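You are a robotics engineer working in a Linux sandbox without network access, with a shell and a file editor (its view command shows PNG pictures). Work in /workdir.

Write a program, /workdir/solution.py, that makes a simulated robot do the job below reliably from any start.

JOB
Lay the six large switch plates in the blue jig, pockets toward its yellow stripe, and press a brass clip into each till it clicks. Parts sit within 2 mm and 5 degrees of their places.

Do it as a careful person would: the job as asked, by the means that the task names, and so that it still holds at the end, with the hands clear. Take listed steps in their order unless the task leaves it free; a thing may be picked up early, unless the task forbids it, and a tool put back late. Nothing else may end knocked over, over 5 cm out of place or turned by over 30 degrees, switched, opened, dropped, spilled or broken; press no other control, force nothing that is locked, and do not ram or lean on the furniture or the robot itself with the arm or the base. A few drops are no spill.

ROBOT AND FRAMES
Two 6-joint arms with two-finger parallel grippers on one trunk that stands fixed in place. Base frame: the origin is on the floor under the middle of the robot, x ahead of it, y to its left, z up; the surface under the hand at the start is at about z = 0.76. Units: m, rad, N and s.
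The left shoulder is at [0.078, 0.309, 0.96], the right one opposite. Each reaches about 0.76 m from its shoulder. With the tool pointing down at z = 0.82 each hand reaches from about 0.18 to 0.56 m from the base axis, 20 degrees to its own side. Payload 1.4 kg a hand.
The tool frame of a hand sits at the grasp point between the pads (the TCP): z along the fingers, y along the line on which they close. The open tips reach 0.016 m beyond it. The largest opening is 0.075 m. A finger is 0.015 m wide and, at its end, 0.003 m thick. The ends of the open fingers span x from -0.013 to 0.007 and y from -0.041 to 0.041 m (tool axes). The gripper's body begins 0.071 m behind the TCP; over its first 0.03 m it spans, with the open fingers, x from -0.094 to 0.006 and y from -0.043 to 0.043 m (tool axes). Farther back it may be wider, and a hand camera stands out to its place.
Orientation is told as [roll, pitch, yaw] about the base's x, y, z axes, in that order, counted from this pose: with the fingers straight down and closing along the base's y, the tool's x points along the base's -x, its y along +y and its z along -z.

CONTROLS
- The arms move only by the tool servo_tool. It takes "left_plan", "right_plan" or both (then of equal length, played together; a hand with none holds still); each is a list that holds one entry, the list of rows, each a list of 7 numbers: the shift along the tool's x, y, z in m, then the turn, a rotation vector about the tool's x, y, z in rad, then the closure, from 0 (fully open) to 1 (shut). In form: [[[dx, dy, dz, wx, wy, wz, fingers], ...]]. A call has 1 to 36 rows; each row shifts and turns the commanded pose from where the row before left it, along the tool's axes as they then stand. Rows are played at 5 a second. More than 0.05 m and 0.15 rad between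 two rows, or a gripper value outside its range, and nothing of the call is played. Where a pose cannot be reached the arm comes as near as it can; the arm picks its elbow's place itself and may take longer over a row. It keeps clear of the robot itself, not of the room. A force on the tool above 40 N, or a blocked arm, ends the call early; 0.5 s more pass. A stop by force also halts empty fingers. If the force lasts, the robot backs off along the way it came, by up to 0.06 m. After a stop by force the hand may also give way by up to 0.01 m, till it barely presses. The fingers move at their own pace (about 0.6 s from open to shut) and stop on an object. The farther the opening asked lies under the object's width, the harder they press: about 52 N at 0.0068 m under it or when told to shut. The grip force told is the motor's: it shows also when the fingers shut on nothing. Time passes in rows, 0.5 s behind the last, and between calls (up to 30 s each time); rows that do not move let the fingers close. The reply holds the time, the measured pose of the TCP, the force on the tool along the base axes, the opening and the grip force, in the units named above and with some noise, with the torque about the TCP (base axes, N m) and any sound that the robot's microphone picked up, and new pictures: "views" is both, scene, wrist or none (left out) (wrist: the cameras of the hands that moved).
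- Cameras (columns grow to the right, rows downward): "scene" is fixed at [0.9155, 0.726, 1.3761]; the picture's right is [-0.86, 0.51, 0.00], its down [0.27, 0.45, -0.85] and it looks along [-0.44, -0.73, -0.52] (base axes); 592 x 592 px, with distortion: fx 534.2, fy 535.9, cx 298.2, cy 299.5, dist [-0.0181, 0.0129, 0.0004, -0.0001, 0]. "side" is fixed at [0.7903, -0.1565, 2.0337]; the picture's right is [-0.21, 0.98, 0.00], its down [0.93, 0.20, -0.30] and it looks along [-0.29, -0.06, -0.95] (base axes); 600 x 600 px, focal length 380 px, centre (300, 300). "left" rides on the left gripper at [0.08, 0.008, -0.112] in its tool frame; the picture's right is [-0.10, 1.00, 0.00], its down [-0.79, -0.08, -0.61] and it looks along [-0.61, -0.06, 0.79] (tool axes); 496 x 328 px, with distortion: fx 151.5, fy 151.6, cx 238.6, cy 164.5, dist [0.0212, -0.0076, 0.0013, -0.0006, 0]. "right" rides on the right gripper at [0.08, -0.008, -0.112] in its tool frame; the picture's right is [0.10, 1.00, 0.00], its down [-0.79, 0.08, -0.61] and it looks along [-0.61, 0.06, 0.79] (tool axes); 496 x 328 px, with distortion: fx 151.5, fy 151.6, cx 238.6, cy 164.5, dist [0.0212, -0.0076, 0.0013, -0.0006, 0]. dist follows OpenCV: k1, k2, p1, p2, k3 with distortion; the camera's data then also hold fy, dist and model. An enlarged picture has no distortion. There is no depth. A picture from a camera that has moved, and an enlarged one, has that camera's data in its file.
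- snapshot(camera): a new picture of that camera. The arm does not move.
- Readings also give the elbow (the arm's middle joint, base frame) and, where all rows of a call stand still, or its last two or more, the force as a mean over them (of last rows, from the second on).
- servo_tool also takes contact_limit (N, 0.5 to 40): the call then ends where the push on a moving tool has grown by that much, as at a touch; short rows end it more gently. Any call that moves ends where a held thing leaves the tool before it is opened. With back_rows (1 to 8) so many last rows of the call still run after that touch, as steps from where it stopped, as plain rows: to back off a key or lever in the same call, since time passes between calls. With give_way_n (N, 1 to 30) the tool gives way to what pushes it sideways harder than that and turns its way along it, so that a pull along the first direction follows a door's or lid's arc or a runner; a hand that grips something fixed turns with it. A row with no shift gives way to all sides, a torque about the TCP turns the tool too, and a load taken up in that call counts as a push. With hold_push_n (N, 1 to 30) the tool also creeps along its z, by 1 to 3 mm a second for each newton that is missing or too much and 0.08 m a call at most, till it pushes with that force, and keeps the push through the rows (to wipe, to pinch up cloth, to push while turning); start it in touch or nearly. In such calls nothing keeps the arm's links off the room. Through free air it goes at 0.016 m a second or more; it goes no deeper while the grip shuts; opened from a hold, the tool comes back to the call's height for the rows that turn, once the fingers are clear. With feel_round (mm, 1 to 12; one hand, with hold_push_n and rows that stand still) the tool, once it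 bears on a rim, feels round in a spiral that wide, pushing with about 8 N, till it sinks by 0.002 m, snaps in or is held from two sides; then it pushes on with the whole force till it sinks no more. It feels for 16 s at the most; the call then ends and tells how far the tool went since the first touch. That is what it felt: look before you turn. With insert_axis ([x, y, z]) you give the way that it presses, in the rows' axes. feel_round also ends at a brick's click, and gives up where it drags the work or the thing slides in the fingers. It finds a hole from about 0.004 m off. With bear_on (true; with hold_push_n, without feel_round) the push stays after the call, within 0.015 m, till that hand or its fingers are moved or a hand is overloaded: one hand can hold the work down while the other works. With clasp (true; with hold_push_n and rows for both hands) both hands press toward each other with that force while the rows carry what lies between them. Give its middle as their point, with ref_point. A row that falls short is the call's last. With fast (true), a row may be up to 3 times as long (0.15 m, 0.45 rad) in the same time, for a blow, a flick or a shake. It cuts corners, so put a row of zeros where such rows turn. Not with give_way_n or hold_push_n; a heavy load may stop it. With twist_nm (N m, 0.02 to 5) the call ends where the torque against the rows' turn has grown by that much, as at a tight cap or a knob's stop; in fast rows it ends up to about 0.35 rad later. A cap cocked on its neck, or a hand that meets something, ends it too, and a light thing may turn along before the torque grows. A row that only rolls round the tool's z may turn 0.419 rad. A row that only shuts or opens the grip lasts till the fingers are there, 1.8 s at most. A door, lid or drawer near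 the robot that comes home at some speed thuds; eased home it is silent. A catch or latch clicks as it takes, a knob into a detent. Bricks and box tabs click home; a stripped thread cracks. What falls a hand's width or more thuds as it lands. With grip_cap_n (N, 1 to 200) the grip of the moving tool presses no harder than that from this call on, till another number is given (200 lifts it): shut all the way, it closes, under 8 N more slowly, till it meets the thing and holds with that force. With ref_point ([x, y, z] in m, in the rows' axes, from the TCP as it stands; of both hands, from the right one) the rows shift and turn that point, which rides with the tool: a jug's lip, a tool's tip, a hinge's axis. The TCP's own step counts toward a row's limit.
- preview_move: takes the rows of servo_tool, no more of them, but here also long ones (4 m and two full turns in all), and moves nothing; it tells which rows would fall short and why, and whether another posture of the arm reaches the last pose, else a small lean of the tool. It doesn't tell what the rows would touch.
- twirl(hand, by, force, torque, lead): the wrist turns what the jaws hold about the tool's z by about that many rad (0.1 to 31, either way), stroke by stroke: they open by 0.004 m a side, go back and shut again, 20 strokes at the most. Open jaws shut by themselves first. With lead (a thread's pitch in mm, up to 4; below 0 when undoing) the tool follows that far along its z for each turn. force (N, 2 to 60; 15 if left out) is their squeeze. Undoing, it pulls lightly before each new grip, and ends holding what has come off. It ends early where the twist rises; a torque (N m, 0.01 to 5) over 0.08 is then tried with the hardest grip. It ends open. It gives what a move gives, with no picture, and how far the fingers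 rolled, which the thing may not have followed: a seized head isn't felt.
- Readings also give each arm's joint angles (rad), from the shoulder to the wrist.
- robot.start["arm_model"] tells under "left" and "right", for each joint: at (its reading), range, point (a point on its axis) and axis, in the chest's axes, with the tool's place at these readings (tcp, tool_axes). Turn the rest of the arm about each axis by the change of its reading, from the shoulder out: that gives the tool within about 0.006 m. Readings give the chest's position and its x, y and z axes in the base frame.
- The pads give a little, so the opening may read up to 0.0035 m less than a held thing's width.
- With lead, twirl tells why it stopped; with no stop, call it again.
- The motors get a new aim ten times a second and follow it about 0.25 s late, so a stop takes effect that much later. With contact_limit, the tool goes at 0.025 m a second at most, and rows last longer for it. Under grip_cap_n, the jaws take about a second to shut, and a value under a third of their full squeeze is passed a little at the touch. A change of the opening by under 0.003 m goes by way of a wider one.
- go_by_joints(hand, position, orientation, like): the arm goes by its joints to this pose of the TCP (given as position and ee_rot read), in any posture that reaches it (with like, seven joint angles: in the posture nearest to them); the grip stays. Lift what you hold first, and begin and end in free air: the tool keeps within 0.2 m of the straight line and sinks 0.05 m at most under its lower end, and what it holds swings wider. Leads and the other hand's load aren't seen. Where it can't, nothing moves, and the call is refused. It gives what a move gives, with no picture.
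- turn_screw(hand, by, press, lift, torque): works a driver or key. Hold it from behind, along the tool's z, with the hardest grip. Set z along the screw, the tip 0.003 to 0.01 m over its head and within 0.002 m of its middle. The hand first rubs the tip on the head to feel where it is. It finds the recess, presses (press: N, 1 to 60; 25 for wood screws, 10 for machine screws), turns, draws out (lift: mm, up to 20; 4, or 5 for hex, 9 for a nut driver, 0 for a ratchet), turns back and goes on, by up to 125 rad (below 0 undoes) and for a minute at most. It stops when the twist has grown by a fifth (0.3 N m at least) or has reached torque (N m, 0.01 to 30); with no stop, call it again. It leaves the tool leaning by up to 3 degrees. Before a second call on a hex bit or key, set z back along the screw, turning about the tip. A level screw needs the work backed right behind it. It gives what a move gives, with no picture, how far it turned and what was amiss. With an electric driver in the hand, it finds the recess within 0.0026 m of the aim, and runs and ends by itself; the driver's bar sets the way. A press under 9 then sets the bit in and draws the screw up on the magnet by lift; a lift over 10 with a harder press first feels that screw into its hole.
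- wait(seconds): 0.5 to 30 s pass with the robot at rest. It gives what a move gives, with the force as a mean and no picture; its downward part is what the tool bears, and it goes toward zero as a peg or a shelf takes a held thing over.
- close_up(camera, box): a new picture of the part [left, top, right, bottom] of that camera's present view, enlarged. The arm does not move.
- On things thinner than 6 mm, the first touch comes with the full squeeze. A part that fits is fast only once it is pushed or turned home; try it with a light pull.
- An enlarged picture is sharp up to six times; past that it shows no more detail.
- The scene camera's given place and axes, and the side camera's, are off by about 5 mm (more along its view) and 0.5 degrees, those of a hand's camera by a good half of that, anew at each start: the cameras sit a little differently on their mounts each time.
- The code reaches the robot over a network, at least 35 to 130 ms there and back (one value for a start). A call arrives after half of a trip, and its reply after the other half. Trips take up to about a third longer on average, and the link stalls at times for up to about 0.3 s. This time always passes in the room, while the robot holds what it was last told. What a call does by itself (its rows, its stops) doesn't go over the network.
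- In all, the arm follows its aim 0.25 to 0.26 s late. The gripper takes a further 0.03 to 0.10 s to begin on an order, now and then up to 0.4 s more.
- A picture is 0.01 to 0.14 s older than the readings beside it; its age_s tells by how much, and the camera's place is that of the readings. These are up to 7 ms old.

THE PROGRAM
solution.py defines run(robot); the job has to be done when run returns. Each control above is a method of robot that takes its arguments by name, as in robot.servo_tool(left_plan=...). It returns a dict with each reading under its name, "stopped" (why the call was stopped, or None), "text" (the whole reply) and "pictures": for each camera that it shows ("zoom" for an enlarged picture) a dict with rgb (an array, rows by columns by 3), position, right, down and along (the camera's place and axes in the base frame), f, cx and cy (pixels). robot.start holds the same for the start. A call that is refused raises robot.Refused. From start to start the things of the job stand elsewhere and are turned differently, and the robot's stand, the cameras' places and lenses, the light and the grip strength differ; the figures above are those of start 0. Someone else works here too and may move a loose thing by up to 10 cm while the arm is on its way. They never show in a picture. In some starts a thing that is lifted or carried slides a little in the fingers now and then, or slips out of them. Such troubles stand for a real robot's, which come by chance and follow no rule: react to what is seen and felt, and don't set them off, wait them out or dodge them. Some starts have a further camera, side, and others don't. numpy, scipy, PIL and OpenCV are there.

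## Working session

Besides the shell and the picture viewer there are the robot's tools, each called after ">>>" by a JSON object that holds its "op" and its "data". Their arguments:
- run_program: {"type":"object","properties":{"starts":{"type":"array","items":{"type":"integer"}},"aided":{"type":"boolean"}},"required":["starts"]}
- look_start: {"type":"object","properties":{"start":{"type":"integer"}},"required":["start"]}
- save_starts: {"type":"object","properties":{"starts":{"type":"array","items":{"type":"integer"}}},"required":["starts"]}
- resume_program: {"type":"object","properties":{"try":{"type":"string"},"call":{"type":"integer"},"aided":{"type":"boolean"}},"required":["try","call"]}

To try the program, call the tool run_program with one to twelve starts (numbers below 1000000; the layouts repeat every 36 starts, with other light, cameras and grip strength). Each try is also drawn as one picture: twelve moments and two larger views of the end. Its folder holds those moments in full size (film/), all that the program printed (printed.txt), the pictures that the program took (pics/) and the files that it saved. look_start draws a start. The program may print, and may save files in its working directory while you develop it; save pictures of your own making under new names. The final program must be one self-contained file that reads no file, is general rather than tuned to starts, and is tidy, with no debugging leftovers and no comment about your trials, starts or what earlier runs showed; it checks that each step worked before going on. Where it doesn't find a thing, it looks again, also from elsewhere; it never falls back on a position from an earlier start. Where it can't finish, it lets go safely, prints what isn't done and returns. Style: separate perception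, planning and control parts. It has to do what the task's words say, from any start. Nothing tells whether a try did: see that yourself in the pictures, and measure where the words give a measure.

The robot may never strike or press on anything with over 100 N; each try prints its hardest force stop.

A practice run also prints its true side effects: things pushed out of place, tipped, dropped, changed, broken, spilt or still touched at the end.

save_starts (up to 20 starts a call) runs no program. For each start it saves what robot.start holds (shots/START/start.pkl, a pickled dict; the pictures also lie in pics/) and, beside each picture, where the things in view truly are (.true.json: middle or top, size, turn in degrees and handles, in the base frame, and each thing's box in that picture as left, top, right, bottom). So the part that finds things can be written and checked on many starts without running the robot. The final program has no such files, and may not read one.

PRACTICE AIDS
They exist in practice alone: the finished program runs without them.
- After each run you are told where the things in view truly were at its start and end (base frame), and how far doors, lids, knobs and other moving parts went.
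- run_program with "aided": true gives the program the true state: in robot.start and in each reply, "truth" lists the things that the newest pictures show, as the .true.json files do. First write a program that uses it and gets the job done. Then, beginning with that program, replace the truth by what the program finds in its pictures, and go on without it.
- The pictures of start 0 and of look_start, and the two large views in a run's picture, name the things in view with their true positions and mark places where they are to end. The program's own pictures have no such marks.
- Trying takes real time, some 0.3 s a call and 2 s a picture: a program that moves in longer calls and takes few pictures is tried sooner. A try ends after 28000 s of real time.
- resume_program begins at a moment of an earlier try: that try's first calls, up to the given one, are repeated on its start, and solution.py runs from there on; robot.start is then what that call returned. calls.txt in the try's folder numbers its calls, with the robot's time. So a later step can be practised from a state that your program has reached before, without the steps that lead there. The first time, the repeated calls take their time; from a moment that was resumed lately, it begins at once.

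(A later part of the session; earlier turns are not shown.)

```bash
cd /workdir; sed -n 1,420p src/b_see.py
```

```text
# ======================================================================
# Perception
# ======================================================================

def line_edges(start, end, pieces, trim, normal=(0, 0, 1), facing=0.0):
    """Pieces of an edge, given in mm, that shows where its face is turned to the camera.

    Each piece is a row of start, end, the face's normal and the least facing.
    """
    start, end = np.array(start, float), np.array(end, float)
    along = (end - start) / np.linalg.norm(end - start)
    stops = np.linspace(start + along * trim, end - along * trim, pieces + 1) * MM
    return [np.r_[a, b, normal, facing] for a, b in zip(stops, stops[1:])]


def rectangle_edges(x0, x1, half_y, z, pieces, trim, walls=0, face=1, facing=0.0, y=0.0):
    """Edges of a level rectangle that show with its top or bottom `face`, or with its outer or inner `walls` (1, -1)."""
    corners = [(x1, y - half_y, z), (x1, y + half_y, z), (x0, y + half_y, z), (x0, y - half_y, z)]
    outward = np.array([(1, 0, 0), (0, 1, 0), (-1, 0, 0), (0, -1, 0)])
    edges = []
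    for i in range(4):
        normal = walls * outward[i] if walls else (0, 0, face)
        edges += line_edges(corners[i], corners[(i + 1) % 4], pieces[1 - i % 2], trim, normal, facing)
    return edges


@dataclass(eq=False)
class Kind:
    """A kind of part: its size, the turn that maps it on itself, and its edges."""
    name: str
    size: np.ndarray
    period: float
    seat_depth: float
    edges: np.ndarray

    @property
    def corners(self):
        return box_corners(self.size[0] / 2, self.size[1] / 2, 0, self.size[2])


def plate_edges():
    return np.array(rectangle_edges(-27.8, 27.8, 12.35, 10, (8, 4), 2)
                    + rectangle_edges(-27.5, 27.5, 12.25, 0, (8, 4), 2, walls=1, facing=0.15)
                    + rectangle_edges(-1.3, 20.55, 6.95, 10, (5, 4), 1))


def clip_edges():
    edges = rectangle_edges(5, 10.3, 6.4, 12, (2, 4), 0.6) + rectangle_edges(-10.3, -5, 6.4, 12, (2, 4), 0.6)
    edges += rectangle_edges(-10.3, 10.3, 6.3, 0.4, (6, 4), 1, walls=1, facing=0.1)
    edges += rectangle_edges(-10.3, 10.3, 6.3, 0.4, (6, 4), 1, face=-1, facing=0.1)
    for sign in (-1, 1):
        edges += line_edges((-5, sign * 6.3, 11), (5, sign * 6.3, 11), 2, 1)
        edges += line_edges((-5, sign * 6.4, 11), (5, sign * 6.4, 11), 2, 1, (0, sign, 0), 0.5)
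        edges += line_edges((sign * 10.4, -6.4, 12), (sign * 10.4, 6.4, 12), 2, 1, (sign, 0, 0), 0.5)
    for sx, sy in itertools.product((-1, 1), repeat=2):
        edges += line_edges((sx * 5, sy * 6.4, 12), (sx * 10.4, sy * 6.4, 12), 1, 0.6, (0, sy, 0), 0.5)
        for normal in ((sx, 0, 0), (0, sy, 0)):
            edges += line_edges((sx * 10.5, sy * 6.5, 0), (sx * 10.5, sy * 6.5, 11), 2, 1, normal, 0.1)
    return np.array(edges)


PLATE = Kind("plate", np.array([56, 25, 10]) * MM, 2 * np.pi, 4 * MM, plate_edges())
CLIP = Kind("clip", np.array([21, 13, 12]) * MM, np.pi, 5 * MM, clip_edges())
CLIP_IN_PLATE = make_pose((9.65 * MM, 0, PLATE.size[2] - CLIP.seat_depth))
PLATE_RIM = np.r_[grid(range(-24, 25, 4), (-9.7, 9.7), [10]), grid((-24, 24), (-5, 0, 5), [10])]
PLATE_SURROUND = np.r_[grid(range(-34, 35, 2), (-24, -21, 21, 24), [5]), grid((-39, -36, 36, 39), range(-18, 19, 2), [5])]

# Standard deviations of the pose of a part that stands on the table, lies anyhow, or should be in its seat.
UPRIGHT = np.array([5 * MM, 5 * MM, 2.5 * MM, 0.012, 0.012, 0.15])
ASKEW = np.array([6 * MM, 6 * MM, 6 * MM, 0.2, 0.2, 0.2])
SEATED = np.array([2 * MM, 2 * MM, 1 * MM, 0.08, 0.05, 0.05])

SLOTS = range(6)
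SLOT_PITCH = 42 * MM
JIG_SIZE = np.array([90, 275.2, 12]) * MM
JIG_CORNERS = box_corners(JIG_SIZE[0] / 2, JIG_SIZE[1] / 2, -JIG_SIZE[2], 0)
JIG_TOP = JIG_CORNERS[1::2]
STRIPE = box_corners(6.5 * MM, 0.123, 0, 0) + (36.5 * MM, 0, 0)
JIG_OUTLINE = rectangle_edges(-45, 45, 137.6, 0, (6, 24), 6) + rectangle_edges(31.8, 41.2, 120.5, 0, (1, 24), 1)


def slot_pose(slot):
    """Where a plate sits in the jig's frame."""
    return make_pose((0, (slot - 2.5) * SLOT_PITCH, -PLATE.seat_depth))


def seat_pose(kind, slot):
    """Where a part of either kind belongs in the jig's frame."""
    return slot_pose(slot) if kind is PLATE else slot_pose(slot) @ CLIP_IN_PLATE


def jig_edges(filled=()):
    """Edges of the jig, with those of plates in the slots that are filled."""
    edges = JIG_OUTLINE + rectangle_edges(-45, 45, 137.6, -12, (6, 24), 6, walls=1, facing=0.2)
    for slot in SLOTS:
        y = slot_pose(slot)[1, 3] / MM
        if slot in filled:
            edges += rectangle_edges(-28, 28, 12.5, 6, (4, 2), 2, y=y)
        else:
            edges += rectangle_edges(-28.5, 28.5, 13.05, 0, (4, 2), 2, walls=-1, facing=0.3, y=y)
    return np.array(edges)


class Picture:
    """An enlarged picture, the pose it was taken from, and what the hand hides in it."""

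    def __init__(self, shot, pose):
        self.rgb = np.ascontiguousarray(shot["rgb"])
        self.focal, self.centre = shot["f"], np.array([shot["cx"], shot["cy"]]) - 0.5
        self.pose = pose
        self.soft = cv2.GaussianBlur(np.sqrt(self.rgb.astype(np.float32) / 255), (0, 0), 0.7)
        self.hidden = np.ones(self.rgb.shape[:2], np.uint8)
        self.hidden[2:-2, 2:-2] = 0

    def project(self, points):
        local = carry(inverse(self.pose), points)
        return local[..., :2] / np.maximum(local[..., 2:], 1e-3) * self.focal + self.centre

    def scale(self, pose):
        """Pixels to a millimetre at a pose."""
        return self.focal * MM / np.linalg.norm(pose[:3, 3] - self.pose[:3, 3])

    def before_lens(self, corners):
        """Corners of that part of a convex solid which lies in front of the camera."""
        corners = np.asarray(corners)
        depth = carry(inverse(self.pose), corners)[:, 2] - 0.02
        cuts = [corners[i] + (corners[j] - corners[i]) * depth[i] / (depth[i] - depth[j])
                for i in np.flatnonzero(depth > 0) for j in np.flatnonzero(depth <= 0)]
        return np.array([*corners[depth > 0], *cuts])

    def silhouette(self, solids, margin):
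        """Mask of some convex solids, each given by its corners, widened by `margin` pixels."""
        mask = np.zeros_like(self.hidden)
        for corners in filter(len, map(self.before_lens, solids)):
            hull = cv2.convexHull(np.round(self.project(corners)).astype(np.int32))
            cv2.fillConvexPoly(mask, hull, 1)
            cv2.polylines(mask, [hull], True, 1, 2 * int(margin) + 1)
        return mask

    def without(self, solids):
        """The same picture with some solids counted as hidden."""
        picture = copy.copy(self)
        picture.hidden = self.hidden | self.silhouette(solids, 2)
        return picture

    def hide_hand(self, tool, opening, doubt):
        solids = [box_corners(0.05, 0.08, -0.09, -0.058) + (-0.04, 0, 0)]
        for side in (-1, 1):
            for pair in zip(FINGER_SECTIONS, FINGER_SECTIONS[1:]):
                solids.append([(x, side * (opening / 2 + y), z) for z, thickness, back in pair
                               for x in (TIP_FRONT, back) for y in (0, thickness)])
        self.hidden |= self.silhouette([carry(tool, solid) for solid in solids], 2 + doubt * self.focal / 0.14)

    def sample(self, image, pixels, outside=0):
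        pixels = pixels.astype(np.float32)
        return cv2.remap(image, pixels[..., 0], pixels[..., 1], cv2.INTER_LINEAR, borderValue=outside)

    @cached_property
    def colours(self):
        """How much each pixel is jig blue, and how much brass or yellow, from 0 to 1."""
        red, green, blue = cv2.split(cv2.GaussianBlur(self.rgb.astype(np.float32), (0, 0), 0.8))
        blueness, yellowness = (blue - red) / (blue + 15), (green - blue) / (red + 15)
        return np.dstack([(blueness - 0.3) / 0.15 + 0.5, (yellowness - 0.25) / 0.1 + 0.5]).clip(0, 1)

    def slid(self, pose, rise):
        """The pose moved along its line of sight until it is `rise` higher."""
        sight = pose[:3, 3] - self.pose[:3, 3]
        return make_pose(sight * rise / sight[2]) @ pose

    @cached_property
    def grey(self):
        return self.soft.mean(2)

    def roughness(self, pose):
        """How much fine detail there is at each pixel, for a thing as far away as a pose."""
        return np.abs(self.grey - cv2.GaussianBlur(self.grey, (0, 0), 1.2 * self.scale(pose)))

    @cached_property
    def glare(self):
        """Where the picture is so bright that brass would lose its colour."""
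        green = cv2.GaussianBlur(self.rgb[..., 1], (0, 0), 0.8).astype(np.float32)
        return np.clip((green / max(green.max(), 200) - 0.8) / 0.08, 0, 1)


@dataclass
class Fit:
    """A fitted pose, the share of its edges in view, and the share of those that was confirmed."""
    pose: np.ndarray
    score: float
    seen: float
    askew: bool = False


def find_edges(image, hidden, ends, reach):
    """For each projected piece of edge: the nearest clear image edge, its normal and weight."""
    along = ends[:, 1] - ends[:, 0]
    normal = along[:, ::-1] * (1, -1) / (np.linalg.norm(along, axis=1, keepdims=True) + 1e-9)
    radius = int(2 * reach + 2)
    steps = np.arange(-radius - 1, radius + 2)
    stations = ends[:, None, 0] + along[:, None] * ((np.arange(7) + 0.5) / 7)[:, None]
    grid = (stations[:, :, None] + normal[:, None, None] * steps[:, None]).reshape(-1, len(steps), 2)
    grid = grid.astype(np.float32)
    profile = cv2.remap(image, grid[..., 0], grid[..., 1], cv2.INTER_LINEAR, borderMode=cv2.BORDER_REPLICATE)
    profile = profile.reshape(len(ends), 7, len(steps), -1).mean(1)
    covered = cv2.remap(hidden, grid[..., 0], grid[..., 1], cv2.INTER_NEAREST, borderValue=1)
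    covered = covered.reshape(len(ends), 7, -1).any(1)[:, 1:-1]
    slope, steps = np.linalg.norm(profile[:, 2:] - profile[:, :-2], axis=2), steps[1:-1]
    peak = np.zeros(slope.shape, bool)
    peak[:, 1:-1] = (slope[:, 1:-1] >= slope[:, 2:]) & (slope[:, 1:-1] > slope[:, :-2])
    peak &= ~covered
    best = np.argmax(peak * np.sqrt(slope) * np.exp(-0.5 * (steps / reach) ** 2), 1).clip(1, len(steps) - 2)
    rows = np.arange(len(ends))
    before, at, after = (slope[rows, best + i] for i in (-1, 0, 1))
    offset = steps[best] + np.clip(0.5 * (before - after) / (before - 2 * at + after - 1e-9), -0.5, 0.5)
    in_view = ~covered[:, radius]
    weight = np.clip(at / 0.03, 0, 1) ** 2 * peak[rows, best] * in_view
    return ends.mean(1) + normal * offset[:, None], normal, weight, in_view


def fit_edges(picture, edges, start, spread, reaches, image=None, covers=()):
    """Align a model's edges with the picture, held to the start by six standard deviations."""
    image = picture.soft if image is None else image
    hidden = picture.hidden | picture.silhouette(covers, 3)
    view, stiffness, pose = inverse(picture.pose), np.asarray(spread, float) ** -2, start
    for reach in reaches:
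        middles = (edges[:, :3] + edges[:, 3:6]) / 2
        sight = carry(inverse(pose), picture.pose[:3, 3]) - middles
        shown = (sight * edges[:, 6:9]).sum(1) > edges[:, 9] * np.linalg.norm(sight, axis=1)
        if not shown.any():
            return Fit(pose, 0.0, 0.0)
        middles = middles[shown]
        ends = picture.project(carry(pose, edges[shown, :6].reshape(-1, 2, 3)))
        target, normal, weight, in_view = find_edges(image, hidden, ends, reach)
        scale = max(reach / 2.5, 0.5)
        for _ in range(4):
            local = carry(view @ pose, middles)
            miss = ((picture.project(carry(pose, middles)) - target) * normal).sum(1)
            pull = np.c_[normal, -(normal * local[:, :2]).sum(1) / local[:, 2]] * picture.focal / local[:, 2:]
            pull = pull @ (view @ pose)[:3, :3]
            jacobian = np.c_[pull, np.cross(middles, pull)]
            weighted = jacobian.T * weight / (scale ** 2 + miss ** 2) / 4
            pose = nudged(pose, -np.linalg.solve(weighted @ jacobian + np.diag(stiffness),
                                                 weighted @ miss + stiffness * step_between(start, pose)))
    confirmed = (np.sqrt(weight) * (np.abs(miss) < max(1.0, 0.3 * picture.scale(pose)))).sum()
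    return Fit(pose, confirmed / max(in_view.sum(), 1), in_view.mean())


def edge_field(image, valid, blur):
    """Direction of an image's edges as a doubled angle, near 1 in length where they are clear."""
    image = cv2.GaussianBlur(image, (0, 0), blur)
    down, across = cv2.Sobel(image, -1, 0, 1) * blur / 8, cv2.Sobel(image, -1, 1, 0) * blur / 8
    dd, da, aa = (down * down).sum(2), (down * across).sum(2), (across * across).sum(2)
    valid = cv2.erode(valid.astype(np.uint8), np.ones((5, 5), np.uint8)) > 0
    noise = max(0.004, 3 * np.sqrt(np.median((dd + aa)[valid]))) if valid.any() else 1.0
    directions = np.dstack([aa - dd, -2 * da]) * (valid / (dd + aa + noise ** 2))[..., None]
    return cv2.GaussianBlur(directions.astype(np.float32), (0, 0), blur)


class Overhead:
    """A square of a level plane as seen in a picture; rows run along x, columns along y."""

    def __init__(self, picture, centre, half, z, cell):
        self.picture, self.cell = picture, cell
        reach = int(half / cell)
        rows, columns = np.mgrid[-reach:reach + 1, -reach:reach + 1] * cell
        self.points = np.dstack([rows + centre[0], columns + centre[1], np.full(rows.shape, z)])
        self.pixels = picture.project(self.points)
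        self.valid = picture.sample(picture.hidden.astype(np.float32), self.pixels, 1) < 0.01

    def warp(self, image):
        return self.picture.sample(image, self.pixels)

    def peaks(self, score, spacing, count):
        """The cells where a score is highest, at least `spacing` apart, with that score."""
        score = score.astype(np.float32)
        for _ in range(count):
            row, column = map(int, np.unravel_index(score.argmax(), score.shape))
            yield (row, column), score[row, column]
            cv2.circle(score, (column, row), int(spacing / self.cell), -1.0, -1)

    def search(self, features, stencil, yaws, spacing, count):
        """The best matches of a stencil, each as score and pose."""
        size, half = len(features), len(stencil(0, self.cell)) // 2
        padded = (fft.next_fast_len(size + 2 * half, True),) * 2
        spectrum = fft.rfft2(features.astype(np.float32), padded, axes=(0, 1))
        scores = []
        for yaw in yaws:
            template = fft.rfft2(stencil(yaw, self.cell)[::-1, ::-1].astype(np.float32), padded, axes=(0, 1))
            scores.append(fft.irfft2((spectrum * template).sum(2), padded)[half:half + size, half:half + size])
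        scores = np.array(scores)
        return [(score, make_pose(self.points[cell], rot_z(yaws[scores[:, cell[0], cell[1]].argmax()])))
                for cell, score in self.peaks(scores.max(0), spacing, count)]


def jig_stencil(yaw, cell):
    half = int(0.165 / cell)
    x, y, _ = np.moveaxis(np.dstack([*(np.mgrid[-half:half + 1, -half:half + 1] * cell),
                                     np.zeros((2 * half + 1,) * 2)]) @ rot_z(yaw), 2, 0)
    body = (abs(x) < JIG_SIZE[0] / 2) & (abs(y) < JIG_SIZE[1] / 2)
    stripe = (abs(x - 0.0365) < 0.008) & (abs(y) < 0.12)
    around = (abs(x) < JIG_SIZE[0] / 2 + 0.02) & (abs(y) < JIG_SIZE[1] / 2 + 0.02) & ~body
    return np.dstack([(body & ~stripe) * 1.0 - around, 3.0 * stripe]) / body.sum()


def outline_stencil(kind):
    """Stencil of the edges on a part's top face."""
    top = kind.edges[kind.edges[:, 8] == 1]

    def stencil(yaw, cell):
        half = int(np.hypot(*kind.size[:2]) / 2 / cell) + 2
        starts, ends = top[:, :3] @ rot_z(yaw).T, top[:, 3:6] @ rot_z(yaw).T
        doubled = 2 * np.arctan2(*(ends - starts)[:, 1::-1].T)
        template = np.zeros((2 * half + 1, 2 * half + 1, 2))
        for share in (np.arange(6) + 0.5) / 6:
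            cells = np.round((starts + share * (ends - starts))[:, :2] / cell).astype(int) + half
            np.add.at(template, tuple(cells.T), np.c_[np.cos(doubled), np.sin(doubled)])
        return template / (6 * len(top))
    return stencil


def fit_jig(picture, guess):
    """The empty jig, which may be some centimetres from the guess."""
    spread = np.r_[[0.03] * 3, [0.1] * 3]
    masks = cv2.GaussianBlur(picture.colours, (0, 0), 1.5)
    guess = fit_edges(picture, np.array(JIG_OUTLINE), guess, spread, (20, 14, 10, 7, 5, 3), image=masks).pose
    return fit_edges(picture, jig_edges(), guess, spread, (5, 3, 2, 1.5, 1.2))


def track_jig(picture, guess, filled, covers=()):
    """The jig in a close view, where it is within a few millimetres of the guess."""
    reach = 2 * MM * picture.focal / np.linalg.norm(picture.pose[2, 3] - guess[2, 3])
    return fit_edges(picture, jig_edges(filled), guess, [1.5 * MM] * 3 + [0.005] * 3,
                     np.geomspace(max(reach, 2), 1.3, 5), covers=covers)


def find_jig(picture):
    """The jig, found by its colours anywhere before the robot, or None."""
    z = TABLE_Z + JIG_SIZE[2]
    overhead = Overhead(picture, (0.45, 0), 0.4, z, 4 * MM)
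    features = overhead.warp(picture.colours) * overhead.valid[..., None]
    (score, guess), = overhead.search(features, jig_stencil, np.arange(0, 360, 4) * DEG, 0, 1)
    if score < 0.4:
        return None
    fit = fit_jig(picture, guess)
    return fit if fit.score > 0.7 and fit.seen > 0.5 else None


def likeness(picture, kind, poses):
    """How well the colours suit a part at each of some poses, from 0 to 1.

    A plate's rim is neither blue nor brass.  A clip is brass, which may
    glare or look dark; its top has a steel ball between two posts, and its other faces are plain.
    """
    def grade(image, points, worst, best, normal=None, facing=0.0):
        pixels = picture.project(np.einsum("nij,ej->nei", poses[:, :3, :3], points) + poses[:, None, :3, 3])
        values = np.ma.array(picture.sample(image, pixels), mask=picture.sample(picture.hidden, pixels, 1) > 0)
        grades = np.clip((values.mean(1).filled(best) - worst) / (best - worst), 0, 1)
        return grades if normal is None else np.where(sight @ normal > facing, grades, 1)

    sight = np.einsum("nij,ni->nj", poses[:, :3, :3], picture.pose[:3, 3] - poses[:, :3, 3])
    sight /= np.linalg.norm(sight, axis=1, keepdims=True)
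    if kind is PLATE:
        return grade(picture.colours.max(2), PLATE_RIM, 0.85, 0.2)
    scale, roughness = picture.scale(poses[0]), picture.roughness(poses[0])
    brass = picture.colours[..., 1]
    bright = np.maximum(brass, picture.glare)
    ball = np.r_[grid((-1.5, 0, 1.5), [0], [11.5]), grid([0], (-1.5, 1.5), [11.5])]
    grades = (grade(np.maximum(bright, picture.grey < 0.42), grid((-9, 0, 9), (-5, 5), [3]), 0.2, 0.6)
              * grade(bright, grid((-9, -6.5, 6.5, 9), (-4.5, 0, 4.5), [12]), 0.4, 0.8, (0, 0, 1), 0.3)
              * grade(cv2.GaussianBlur(brass, (0, 0), 0.5 * scale), ball, 1.0, 0.35, (0, 0, 1), 0.45))
    for normal in np.array([(1, 0, 0), (-1, 0, 0), (0, 1, 0), (0, -1, 0), (0, 0, -1)]):
        face = grid(*[[side] if side else (-0.45, 0, 0.45) for side in normal]) / MM * kind.size / 2
        grades *= grade(roughness, face + (0, 0, kind.size[2] / 2), 0.06, 0.025, normal, 0.5)
    return grades


def fit_part(picture, kind, guess, spread=UPRIGHT, slack=1.5 * MM, covers=()):
    """Refine the pose of a part that is within about `slack` of the guess."""
    reaches = np.geomspace(max(slack / MM * picture.scale(guess), 2), 1.3, 5)
    fit = fit_edges(picture, kind.edges, guess, spread, reaches, covers=covers)
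    fit.score *= likeness(picture, kind, fit.pose[None])[0]
    return fit


def around(pose, *choices):
    """All poses got by nudging one with up to six lists of steps, one list for each axis."""
    steps = np.array(list(itertools.product(*choices, *[[0.0]] * (6 - len(choices)))))
    changes = np.tile(np.eye(4), (len(steps), 1, 1))
    changes[:, :3, :3], changes[:, :3, 3] = Rotation.from_rotvec(steps[:, 3:]).as_matrix(), steps[:, :3]
    return pose @ changes


def fit_best(picture, kind, guesses, spread=UPRIGHT, count=3, covers=()):
    """Fit a part from those few of many guessed poses whose edges suit the picture best."""
    directions = edge_field(picture.soft, picture.hidden == 0, max(0.8, 0.45 * picture.scale(guesses[0])))
    turns, places = guesses[:, :3, :3], guesses[:, None, :3, 3]
    starts, ends, normals = (np.einsum("nij,ej->nei", turns, kind.edges[:, i:i + 3]) for i in (0, 3, 6))
    sight = picture.pose[:3, 3] - places - starts
    shown = (sight * normals).sum(2) > kind.edges[:, 9] * np.linalg.norm(sight, axis=2)
    starts, ends = picture.project(starts + places), picture.project(ends + places)
    doubled = 2 * np.arctan2(*np.moveaxis(ends - starts, 2, 0))
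    found = picture.sample(directions, (starts + ends) / 2)
    agreement = (found[..., 0] * np.cos(doubled) + found[..., 1] * np.sin(doubled)) * shown
    scores = agreement.sum(1) / np.sqrt(shown.sum(1) + 10) * likeness(picture, kind, guesses)
    fits, corners = [], np.einsum("nij,ej->nei", turns, kind.corners) + places
    for _ in range(count):
        best = scores.argmax()
        fits.append(fit_part(picture, kind, guesses[best], spread, 1 * MM, covers=covers))
        scores[np.abs(corners - corners[best]).max((1, 2)) < 3 * MM] = -np.inf
    return best_of(fits)


def fit_lying(picture, kind, guess, askew):
    """Refine the pose of a loose part from a close view."""
    steps = np.arange(-6, 7) * MM
    turns = around(make_pose(guess[:3, 3]), steps, steps, np.array([-4, -1, 2]) * MM, [0], [0], (-0.07, 0, 0.07))
    return fit_best(picture, kind, turns @ make_pose(rotation=guess[:3, :3]), ASKEW if askew else UPRIGHT)
```

```bash
cd /workdir; sed -n 420,693p src/b_see.py
```

```text
def fit_held(picture, kind, guess, quarter, thorough):
    """Refine the pose of a part in the fingers, which close along its y axis if `quarter` is even.

    One picture does not tell how deep the part sits, so that is kept.  If `thorough`,
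    it may have slid far across the fingers or turned between them.
    """
    axis = 1 - quarter % 2
    spread = np.array([2 * MM, 2 * MM, 0.3 * MM, 0.01, 0.01, 0.01])
    spread[axis], spread[3 + axis] = 0.4 * MM, 0.02

    def search(slides, turns):
        steps = [slides * MM, slides * MM, [0], [0], [0]]
        steps[axis], steps[3 + axis] = [0], turns
        return fit_best(picture, kind, around(guess, *steps), spread)

    if not thorough:
        return fit_part(picture, kind, guess, spread, 0.8 * MM)
    fit = search(np.arange(-3, 3.1, 0.5), [0])
    if fit.score < 0.75:
        slid = search(np.arange(-12, 12.1, 0.5), np.arange(-8, 9) * 0.05)
        if slid.score > max(fit.score + 0.2, 0.7):
            return slid
    return fit


def outline_fits(picture, seat, covers=()):
    """Tell whether a plate's outline against the jig is that of a seated one.

    At the pocket's end more is allowed, since blue and yellow blur to grey there.
    """
    hidden, backdrop = picture.hidden | picture.silhouette(covers, 4), picture.colours.max(2)
    sight = carry(inverse(seat), picture.pose[:3, 3])
    across, misses = np.linspace(-3, 3, 25) * MM, []
    for axis, side, half in itertools.product((0, 1), (-1, 1), (-1, 1)):
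        points = np.empty((3, len(across), 3))
        points[..., axis] = side * (PLATE.size[axis] / 2 + across)
        points[..., 1 - axis] = half * PLATE.size[1 - axis] * np.array([[0.2], [0.3], [0.4]])
        points[..., 2] = PLATE.seat_depth if side * sight[axis] > PLATE.size[axis] / 2 else PLATE.size[2]
        pixels = picture.project(carry(seat, points))
        shown = ~picture.sample(hidden, pixels, 1).any(1)
        if shown.any():
            miss = np.median(0.5 - picture.sample(backdrop, pixels).mean(1)[shown]) * np.ptp(across)
            misses.append(miss - 0.7 * MM * (axis == 0 and side > 0))
    DBG('outline', picture=picture, seat=seat, misses=np.array(misses) * 1e3, covers=covers)
    return len(misses) >= 4 and np.abs(misses).max() < 1.5 * MM


def plate_sits(picture, seat, clips):
    """Tell whether a plate lies flat in its seat; with clips in the way, its slope is harder to see."""
    fit = fit_part(picture, PLATE, seat, SEATED, covers=clips)
    off = step_between(seat, fit.pose)
    DBG('inspect', picture=picture, fit=fit, kind=PLATE, off=off * 1e3)
    slopes = (0.13, 0.07) if clips else (0.08, 0.035)
    level = (np.abs(off) < (2 * MM, 2 * MM, 2.5 * MM, *slopes, 0.06)).all()
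    return outline_fits(picture, seat, clips) and level and fit.score > 0.55


def clip_sits(picture, seat):
    fit = fit_part(picture, CLIP, seat, SEATED)
    DBG('inspect', picture=picture, fit=fit, kind=CLIP, off=step_between(seat, fit.pose) * 1e3)
    return fit.score > 0.35 and distance(seat, fit.pose) < 3 * MM


def plate_candidates(picture, centre, half, floor, known):
    """Poses at which the outline of a plate seems to show, outside some known solids."""
    overhead = Overhead(picture, centre, half + 0.03, floor + PLATE.size[2], 1 * MM)
    unknown = overhead.warp(picture.silhouette(known, 2)) == 0
    edges = edge_field(overhead.warp(picture.soft), overhead.valid, 0.8) * unknown[..., None]
    calm = np.clip(1.6 - 2 * cv2.blur(np.linalg.norm(edges, axis=2), (25, 25)), 0, 1)
    pale = cv2.dilate(1 - overhead.warp(picture.colours.max(2)), np.ones((5, 5)))
    yaws = np.arange(0, 360, 5) * DEG
    matches = overhead.search(edges * (calm * pale)[..., None], outline_stencil(PLATE), yaws, 0.012, 8)
    return [raised(pose, -PLATE.size[2]) for score, pose in matches if score > 0.15]


def clip_candidates(picture, centre, half, floor, known, largest=np.inf):
    """Places of spots of brass, outside some known solids and outside patches over the `largest` area."""
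    overhead = Overhead(picture, centre, half + 0.02, floor + CLIP.size[2] / 2, 1 * MM)
    brass = overhead.warp(picture.colours[..., 1] * (picture.silhouette(known, 2) == 0))
    _, patches, stats, _ = cv2.connectedComponentsWithStats((brass > 0.5).astype(np.uint8))
    brass[(patches > 0) & (stats[patches, cv2.CC_STAT_AREA] * overhead.cell ** 2 > largest)] = 0
    spots = cv2.GaussianBlur(brass, (0, 0), 6) - cv2.GaussianBlur(brass, (0, 0), 16)
    peaks = overhead.peaks(spots, 0.014, 10)
    return [make_pose((*overhead.points[cell][:2], floor)) for cell, score in peaks if score > 0.12]


def best_of(fits):
    return max(fits, key=lambda fit: fit.score + 0.3 * fit.seen)


def either_way(picture, fit, spread):
    """A plate's fit or the one turned round about the pocket, which may suit a partly hidden plate better."""
    turned = fit.pose @ make_pose((2 * CLIP_IN_PLATE[0, 3], 0, 0), rot_z(np.pi))
    return best_of([fit, fit_part(picture, PLATE, turned, spread)])


def upright_plates(picture, centre, half, known):
    steps = np.arange(-3, 4) * 1.2 * MM
    for start in plate_candidates(picture, centre, half, TABLE_Z, known):
        guesses = around(start, steps, steps, [0], [0], [0], (-0.05, 0, 0.05, np.pi))
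        yield either_way(picture, fit_best(picture, PLATE, guesses, count=2), UPRIGHT)


def upright_clips(picture, centre, half, known):
    steps = np.arange(-7, 8) * 1.2 * MM
    for start in clip_candidates(picture, centre, half, TABLE_Z, known):
        guesses = around(start, steps, steps, [0], [0], [0], np.arange(0, 180, 10) * DEG)
        yield fit_best(picture, CLIP, guesses, count=2)


def askew_plates(picture, centre, half, known):
    steps, top = np.arange(-2, 3) * 1.8 * MM, make_pose((0, 0, PLATE.size[2]))
    for start in plate_candidates(picture, centre, half, TABLE_Z + 10 * MM, known)[:5]:
        guesses = [around(picture.slid(start @ top, rise) @ make_pose(rotation=rot_z(turn)), steps, steps, [0],
                          np.arange(-2, 3) * 0.2, np.arange(-3, 4) * 0.12, (-0.08, 0, 0.08)) @ inverse(top)
                   for rise in (-6 * MM, 5 * MM) for turn in (0, np.pi)]
        fit = best_of(fit_best(picture, PLATE, some, ASKEW, 2) for some in guesses)
        yield either_way(picture, fit_part(picture, PLATE, fit.pose, ASKEW, 2.5 * MM), ASKEW)


def askew_clips(picture, centre, half, known):
    steps, middle = np.arange(-4, 5) * 1.6 * MM, make_pose((0, 0, CLIP.size[2] / 2))
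    tumbles = [rot_y(pitch) @ rot_x(roll) for pitch in (-0.4, 0, 0.4) for roll in np.linspace(0, np.pi, 9)]
    tumbles += [rot_y(pitch) for pitch in np.linspace(0.8, 2.35, 5)]
    for start in clip_candidates(picture, centre, half, TABLE_Z + 9 * MM, known, (40 * MM) ** 2)[:3]:
        turns = around(start @ middle, steps, steps, [0], [0], [0], np.arange(0, 360, 12) * DEG)
        fit = best_of(fit_best(picture, CLIP, turns @ make_pose(rotation=tumble) @ inverse(middle), ASKEW, 1)
                      for tumble in tumbles)
        yield best_of([fit, fit_part(picture, CLIP, fit.pose, ASKEW)])


def apart(picture, pose, jig):
    """How plain a plate's rim and the table round it look, from 0 to 1; on a heap of other things they do not."""
    roughness, level = picture.roughness(pose), 0.0
    for points, known in ((PLATE_RIM, []), (PLATE_SURROUND, [carry(jig, JIG_CORNERS)])):
        pixels = picture.project(carry(pose, points))[None]
        shown = picture.sample(picture.hidden | picture.silhouette(known, 12), pixels, 1) == 0
        level += picture.sample(roughness, pixels)[shown].sum() / max(shown.sum(), 10)
    return np.clip((0.035 - level) / 0.021, 0, 1)


def distinct(picture, kind, fits):
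    """The convincing ones among some fits, one for each place in the picture."""
    found, places = [], []
    for fit in sorted(fits, key=lambda fit: 0.08 * fit.askew - fit.score):
        middle = fit.pose @ make_pose((0, 0, kind.size[2] / 2))
        place = picture.slid(middle, TABLE_Z - middle[2, 3])
        convincing = fit.score > (0.6 if fit.askew else 0.67) and fit.seen > 0.8
        if convincing and all(distance(place, other) > 0.9 * kind.size[1] for other in places):
            found.append(fit)
            places.append(place)
    return found


def find_parts(picture, kind, centre, half, jig, filled, askew):
    """Loose parts of a kind within about `half` of a place: upright on the table or, if `askew`, lying anyhow."""
    def clear_of_jig(pose):
        corners = [picture.slid(make_pose(point), jig[2, 3] - point[2])[:3, 3] for point in carry(pose, kind.corners)]
        return (np.abs(carry(inverse(jig), corners))[1::2, :2] > JIG_SIZE[:2] / 2 - 4 * MM).any(1).all()

    def weighed(fits):
        return [replace(fit, score=fit.score * apart(picture, fit.pose, jig)) if kind is PLATE else fit for fit in fits]

    upright, anyhow = (upright_plates, askew_plates) if kind is PLATE else (upright_clips, askew_clips)
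    seats = [jig @ seat_pose(kind, slot) for slot in filled]
    known = [carry(jig, STRIPE)] + [carry(seat, kind.corners) for seat in seats]
    fits = weighed(upright(picture.without([carry(jig, JIG_TOP)]), centre, half, known))
    fits = distinct(picture, kind, [replace(fit, seen=fit_part(picture, kind, fit.pose).seen)
                                    for fit in fits if clear_of_jig(fit.pose)])
    if askew:
        known += [carry(fit.pose, kind.corners) for fit in fits if fit.score > 0.8]
        fits += [replace(fit, askew=True) for fit in weighed(anyhow(picture, centre, half, known))
                 if -8 * MM < carry(fit.pose, kind.corners)[:, 2].min() - TABLE_Z < 0.03]
    return [fit for fit in distinct(picture, kind, fits) if all(distance(fit.pose, seat) > 8 * MM for seat in seats)]


class Clutter:
    """A map of where the table has looked plain, apart from the parts found on it."""

    CENTRE, HALF, CELL = np.array([0.45, 0.0]), 0.55, 2 * MM

    def __init__(self):
        self.level = np.ones((2 * int(self.HALF / self.CELL) + 1,) * 2, np.float32)

    def add(self, picture, solids):
        overhead = Overhead(picture, self.CENTRE, self.HALF, TABLE_Z, self.CELL)
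        image = cv2.GaussianBlur(picture.soft, (0, 0), 1.0)
        contrast = np.abs(cv2.Laplacian(image, -1, ksize=5)).max(2) * (picture.silhouette(solids, 10) == 0)
        level = overhead.warp(cv2.dilate(contrast, np.ones((3, 3))))
        near = np.linalg.norm(overhead.points - picture.pose[:3, 3], axis=2) < 0.45
        self.level = np.where(overhead.valid & near, np.minimum(self.level, level), self.level)

    def mark(self, pose):
        """Note that something lies under a pose."""
        row, column = np.round((pose[:2, 3] - self.CENTRE) / self.CELL).astype(int) + len(self.level) // 2
        cv2.circle(self.level, (int(column), int(row)), int(0.03 / self.CELL), 1.0, -1)

    def at(self, points):
        """The share of some points of the table that did not look plain."""
        cells = np.round((points[:, :2] - self.CENTRE) / self.CELL).astype(int) + len(self.level) // 2
        return (self.level[tuple(cells.clip(0, len(self.level) - 1).T)] > 0.5).mean()


def find_fingertips(picture, jig):
    """Pixels of the two fingertips against the jig, left one first, or None."""
    face = [(x, y, 0) for x in (-0.04, 0.027) for y in (-0.12, 0.12)]
    backdrop = picture.silhouette([carry(jig, face)], 0)
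    fingers = cv2.morphologyEx((picture.colours[..., 0] < 0.5) * backdrop, cv2.MORPH_OPEN, np.ones((3, 3)))
    count, labels, stats, _ = cv2.connectedComponentsWithStats(fingers)
    if count < 3:
        return None
    tips = []
    for label in 1 + np.argsort(stats[1:, cv2.CC_STAT_AREA])[-2:]:
        top = stats[label, cv2.CC_STAT_TOP]
        column = np.nonzero(labels[top:top + 4] == label)[1].mean()
        if top < 4 or not backdrop[top - 4, int(column)]:
            return None
        tips.append((column, top - 0.5))
    return np.array(sorted(tips))


def fingertip_points(opening):
    """The points of the tool that `find_fingertips` sees."""
    return np.array([(TIP_FRONT, side * (opening / 2 + 2 * MM), TIP_Z) for side in (-1, 1)])


class Calibration:
    """Fits both arm models and the jig's place to views of the jig and of the fingertips."""

    def __init__(self):
        self.jig_views, self.tip_views, self.touch_views = defaultdict(list), defaultdict(list), defaultdict(list)
        self.jig = None

    def add_jig(self, model, q, play, picture, pose):
        self.jig_views[model].append((q, play, inverse(picture.pose) @ pose))
        if self.jig is None:
            self.jig = make_pose((*pose[:2, 3], TABLE_Z + JIG_SIZE[2]), rot_z(yaw_of(pose)))

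    def add_tips(self, model, opening, picture, pixels):
        self.tip_views[model].append((opening, (pixels - picture.centre) / picture.focal))

    def add_touch(self, model, picture, pose):
        """Note a view of the jig taken while the fingertips rest on it."""
        self.touch_views[model].append(inverse(pose) @ picture.pose)

    def misses(self, model, jig):
        """How far the model misses each of its views, in standard deviations."""
        mount, misses = model.mount, []
        for q, play, seen in self.jig_views[model]:
            miss = step_between(jig, model.actual(q, play) @ mount @ seen)
            misses.append(miss / (0.4 * MM, 0.4 * MM, 0.5 * MM, 0.002, 0.004, 0.0015))
        for camera in self.touch_views[model]:
            misses.append(carry(camera @ inverse(mount), [(0, 0, TIP_Z)])[:, 2] / (0.1 * MM))
        for opening, rays in self.tip_views[model]:
            local = carry(inverse(mount), fingertip_points(opening))
            misses.append((local[:, :2] / local[:, 2:] - rays).ravel() / 0.001)
        return misses

    def solve(self, models):
        count = len(ArmModel.TYPICAL)
        start = self.jig

        def residuals(x):
            self.jig = nudged(start, (x[0] * 0.01, x[1] * 0.01, 0, 0, 0, x[2] * 0.02))
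            terms = [x[3:]]
            for model, errors in zip(models, x[3:].reshape(-1, count)):
                model.errors = ArmModel.TYPICAL + errors * ArmModel.SPREAD
                terms += [miss / (1 + (miss / 3) ** 2) ** 0.25 for miss in self.misses(model, self.jig)]
            return np.concatenate(terms)

        x = np.concatenate([np.zeros(3)] + [(m.errors - ArmModel.TYPICAL) / ArmModel.SPREAD for m in models])
        residuals(least_squares(residuals, x, max_nfev=25, ftol=1e-4).x)
```

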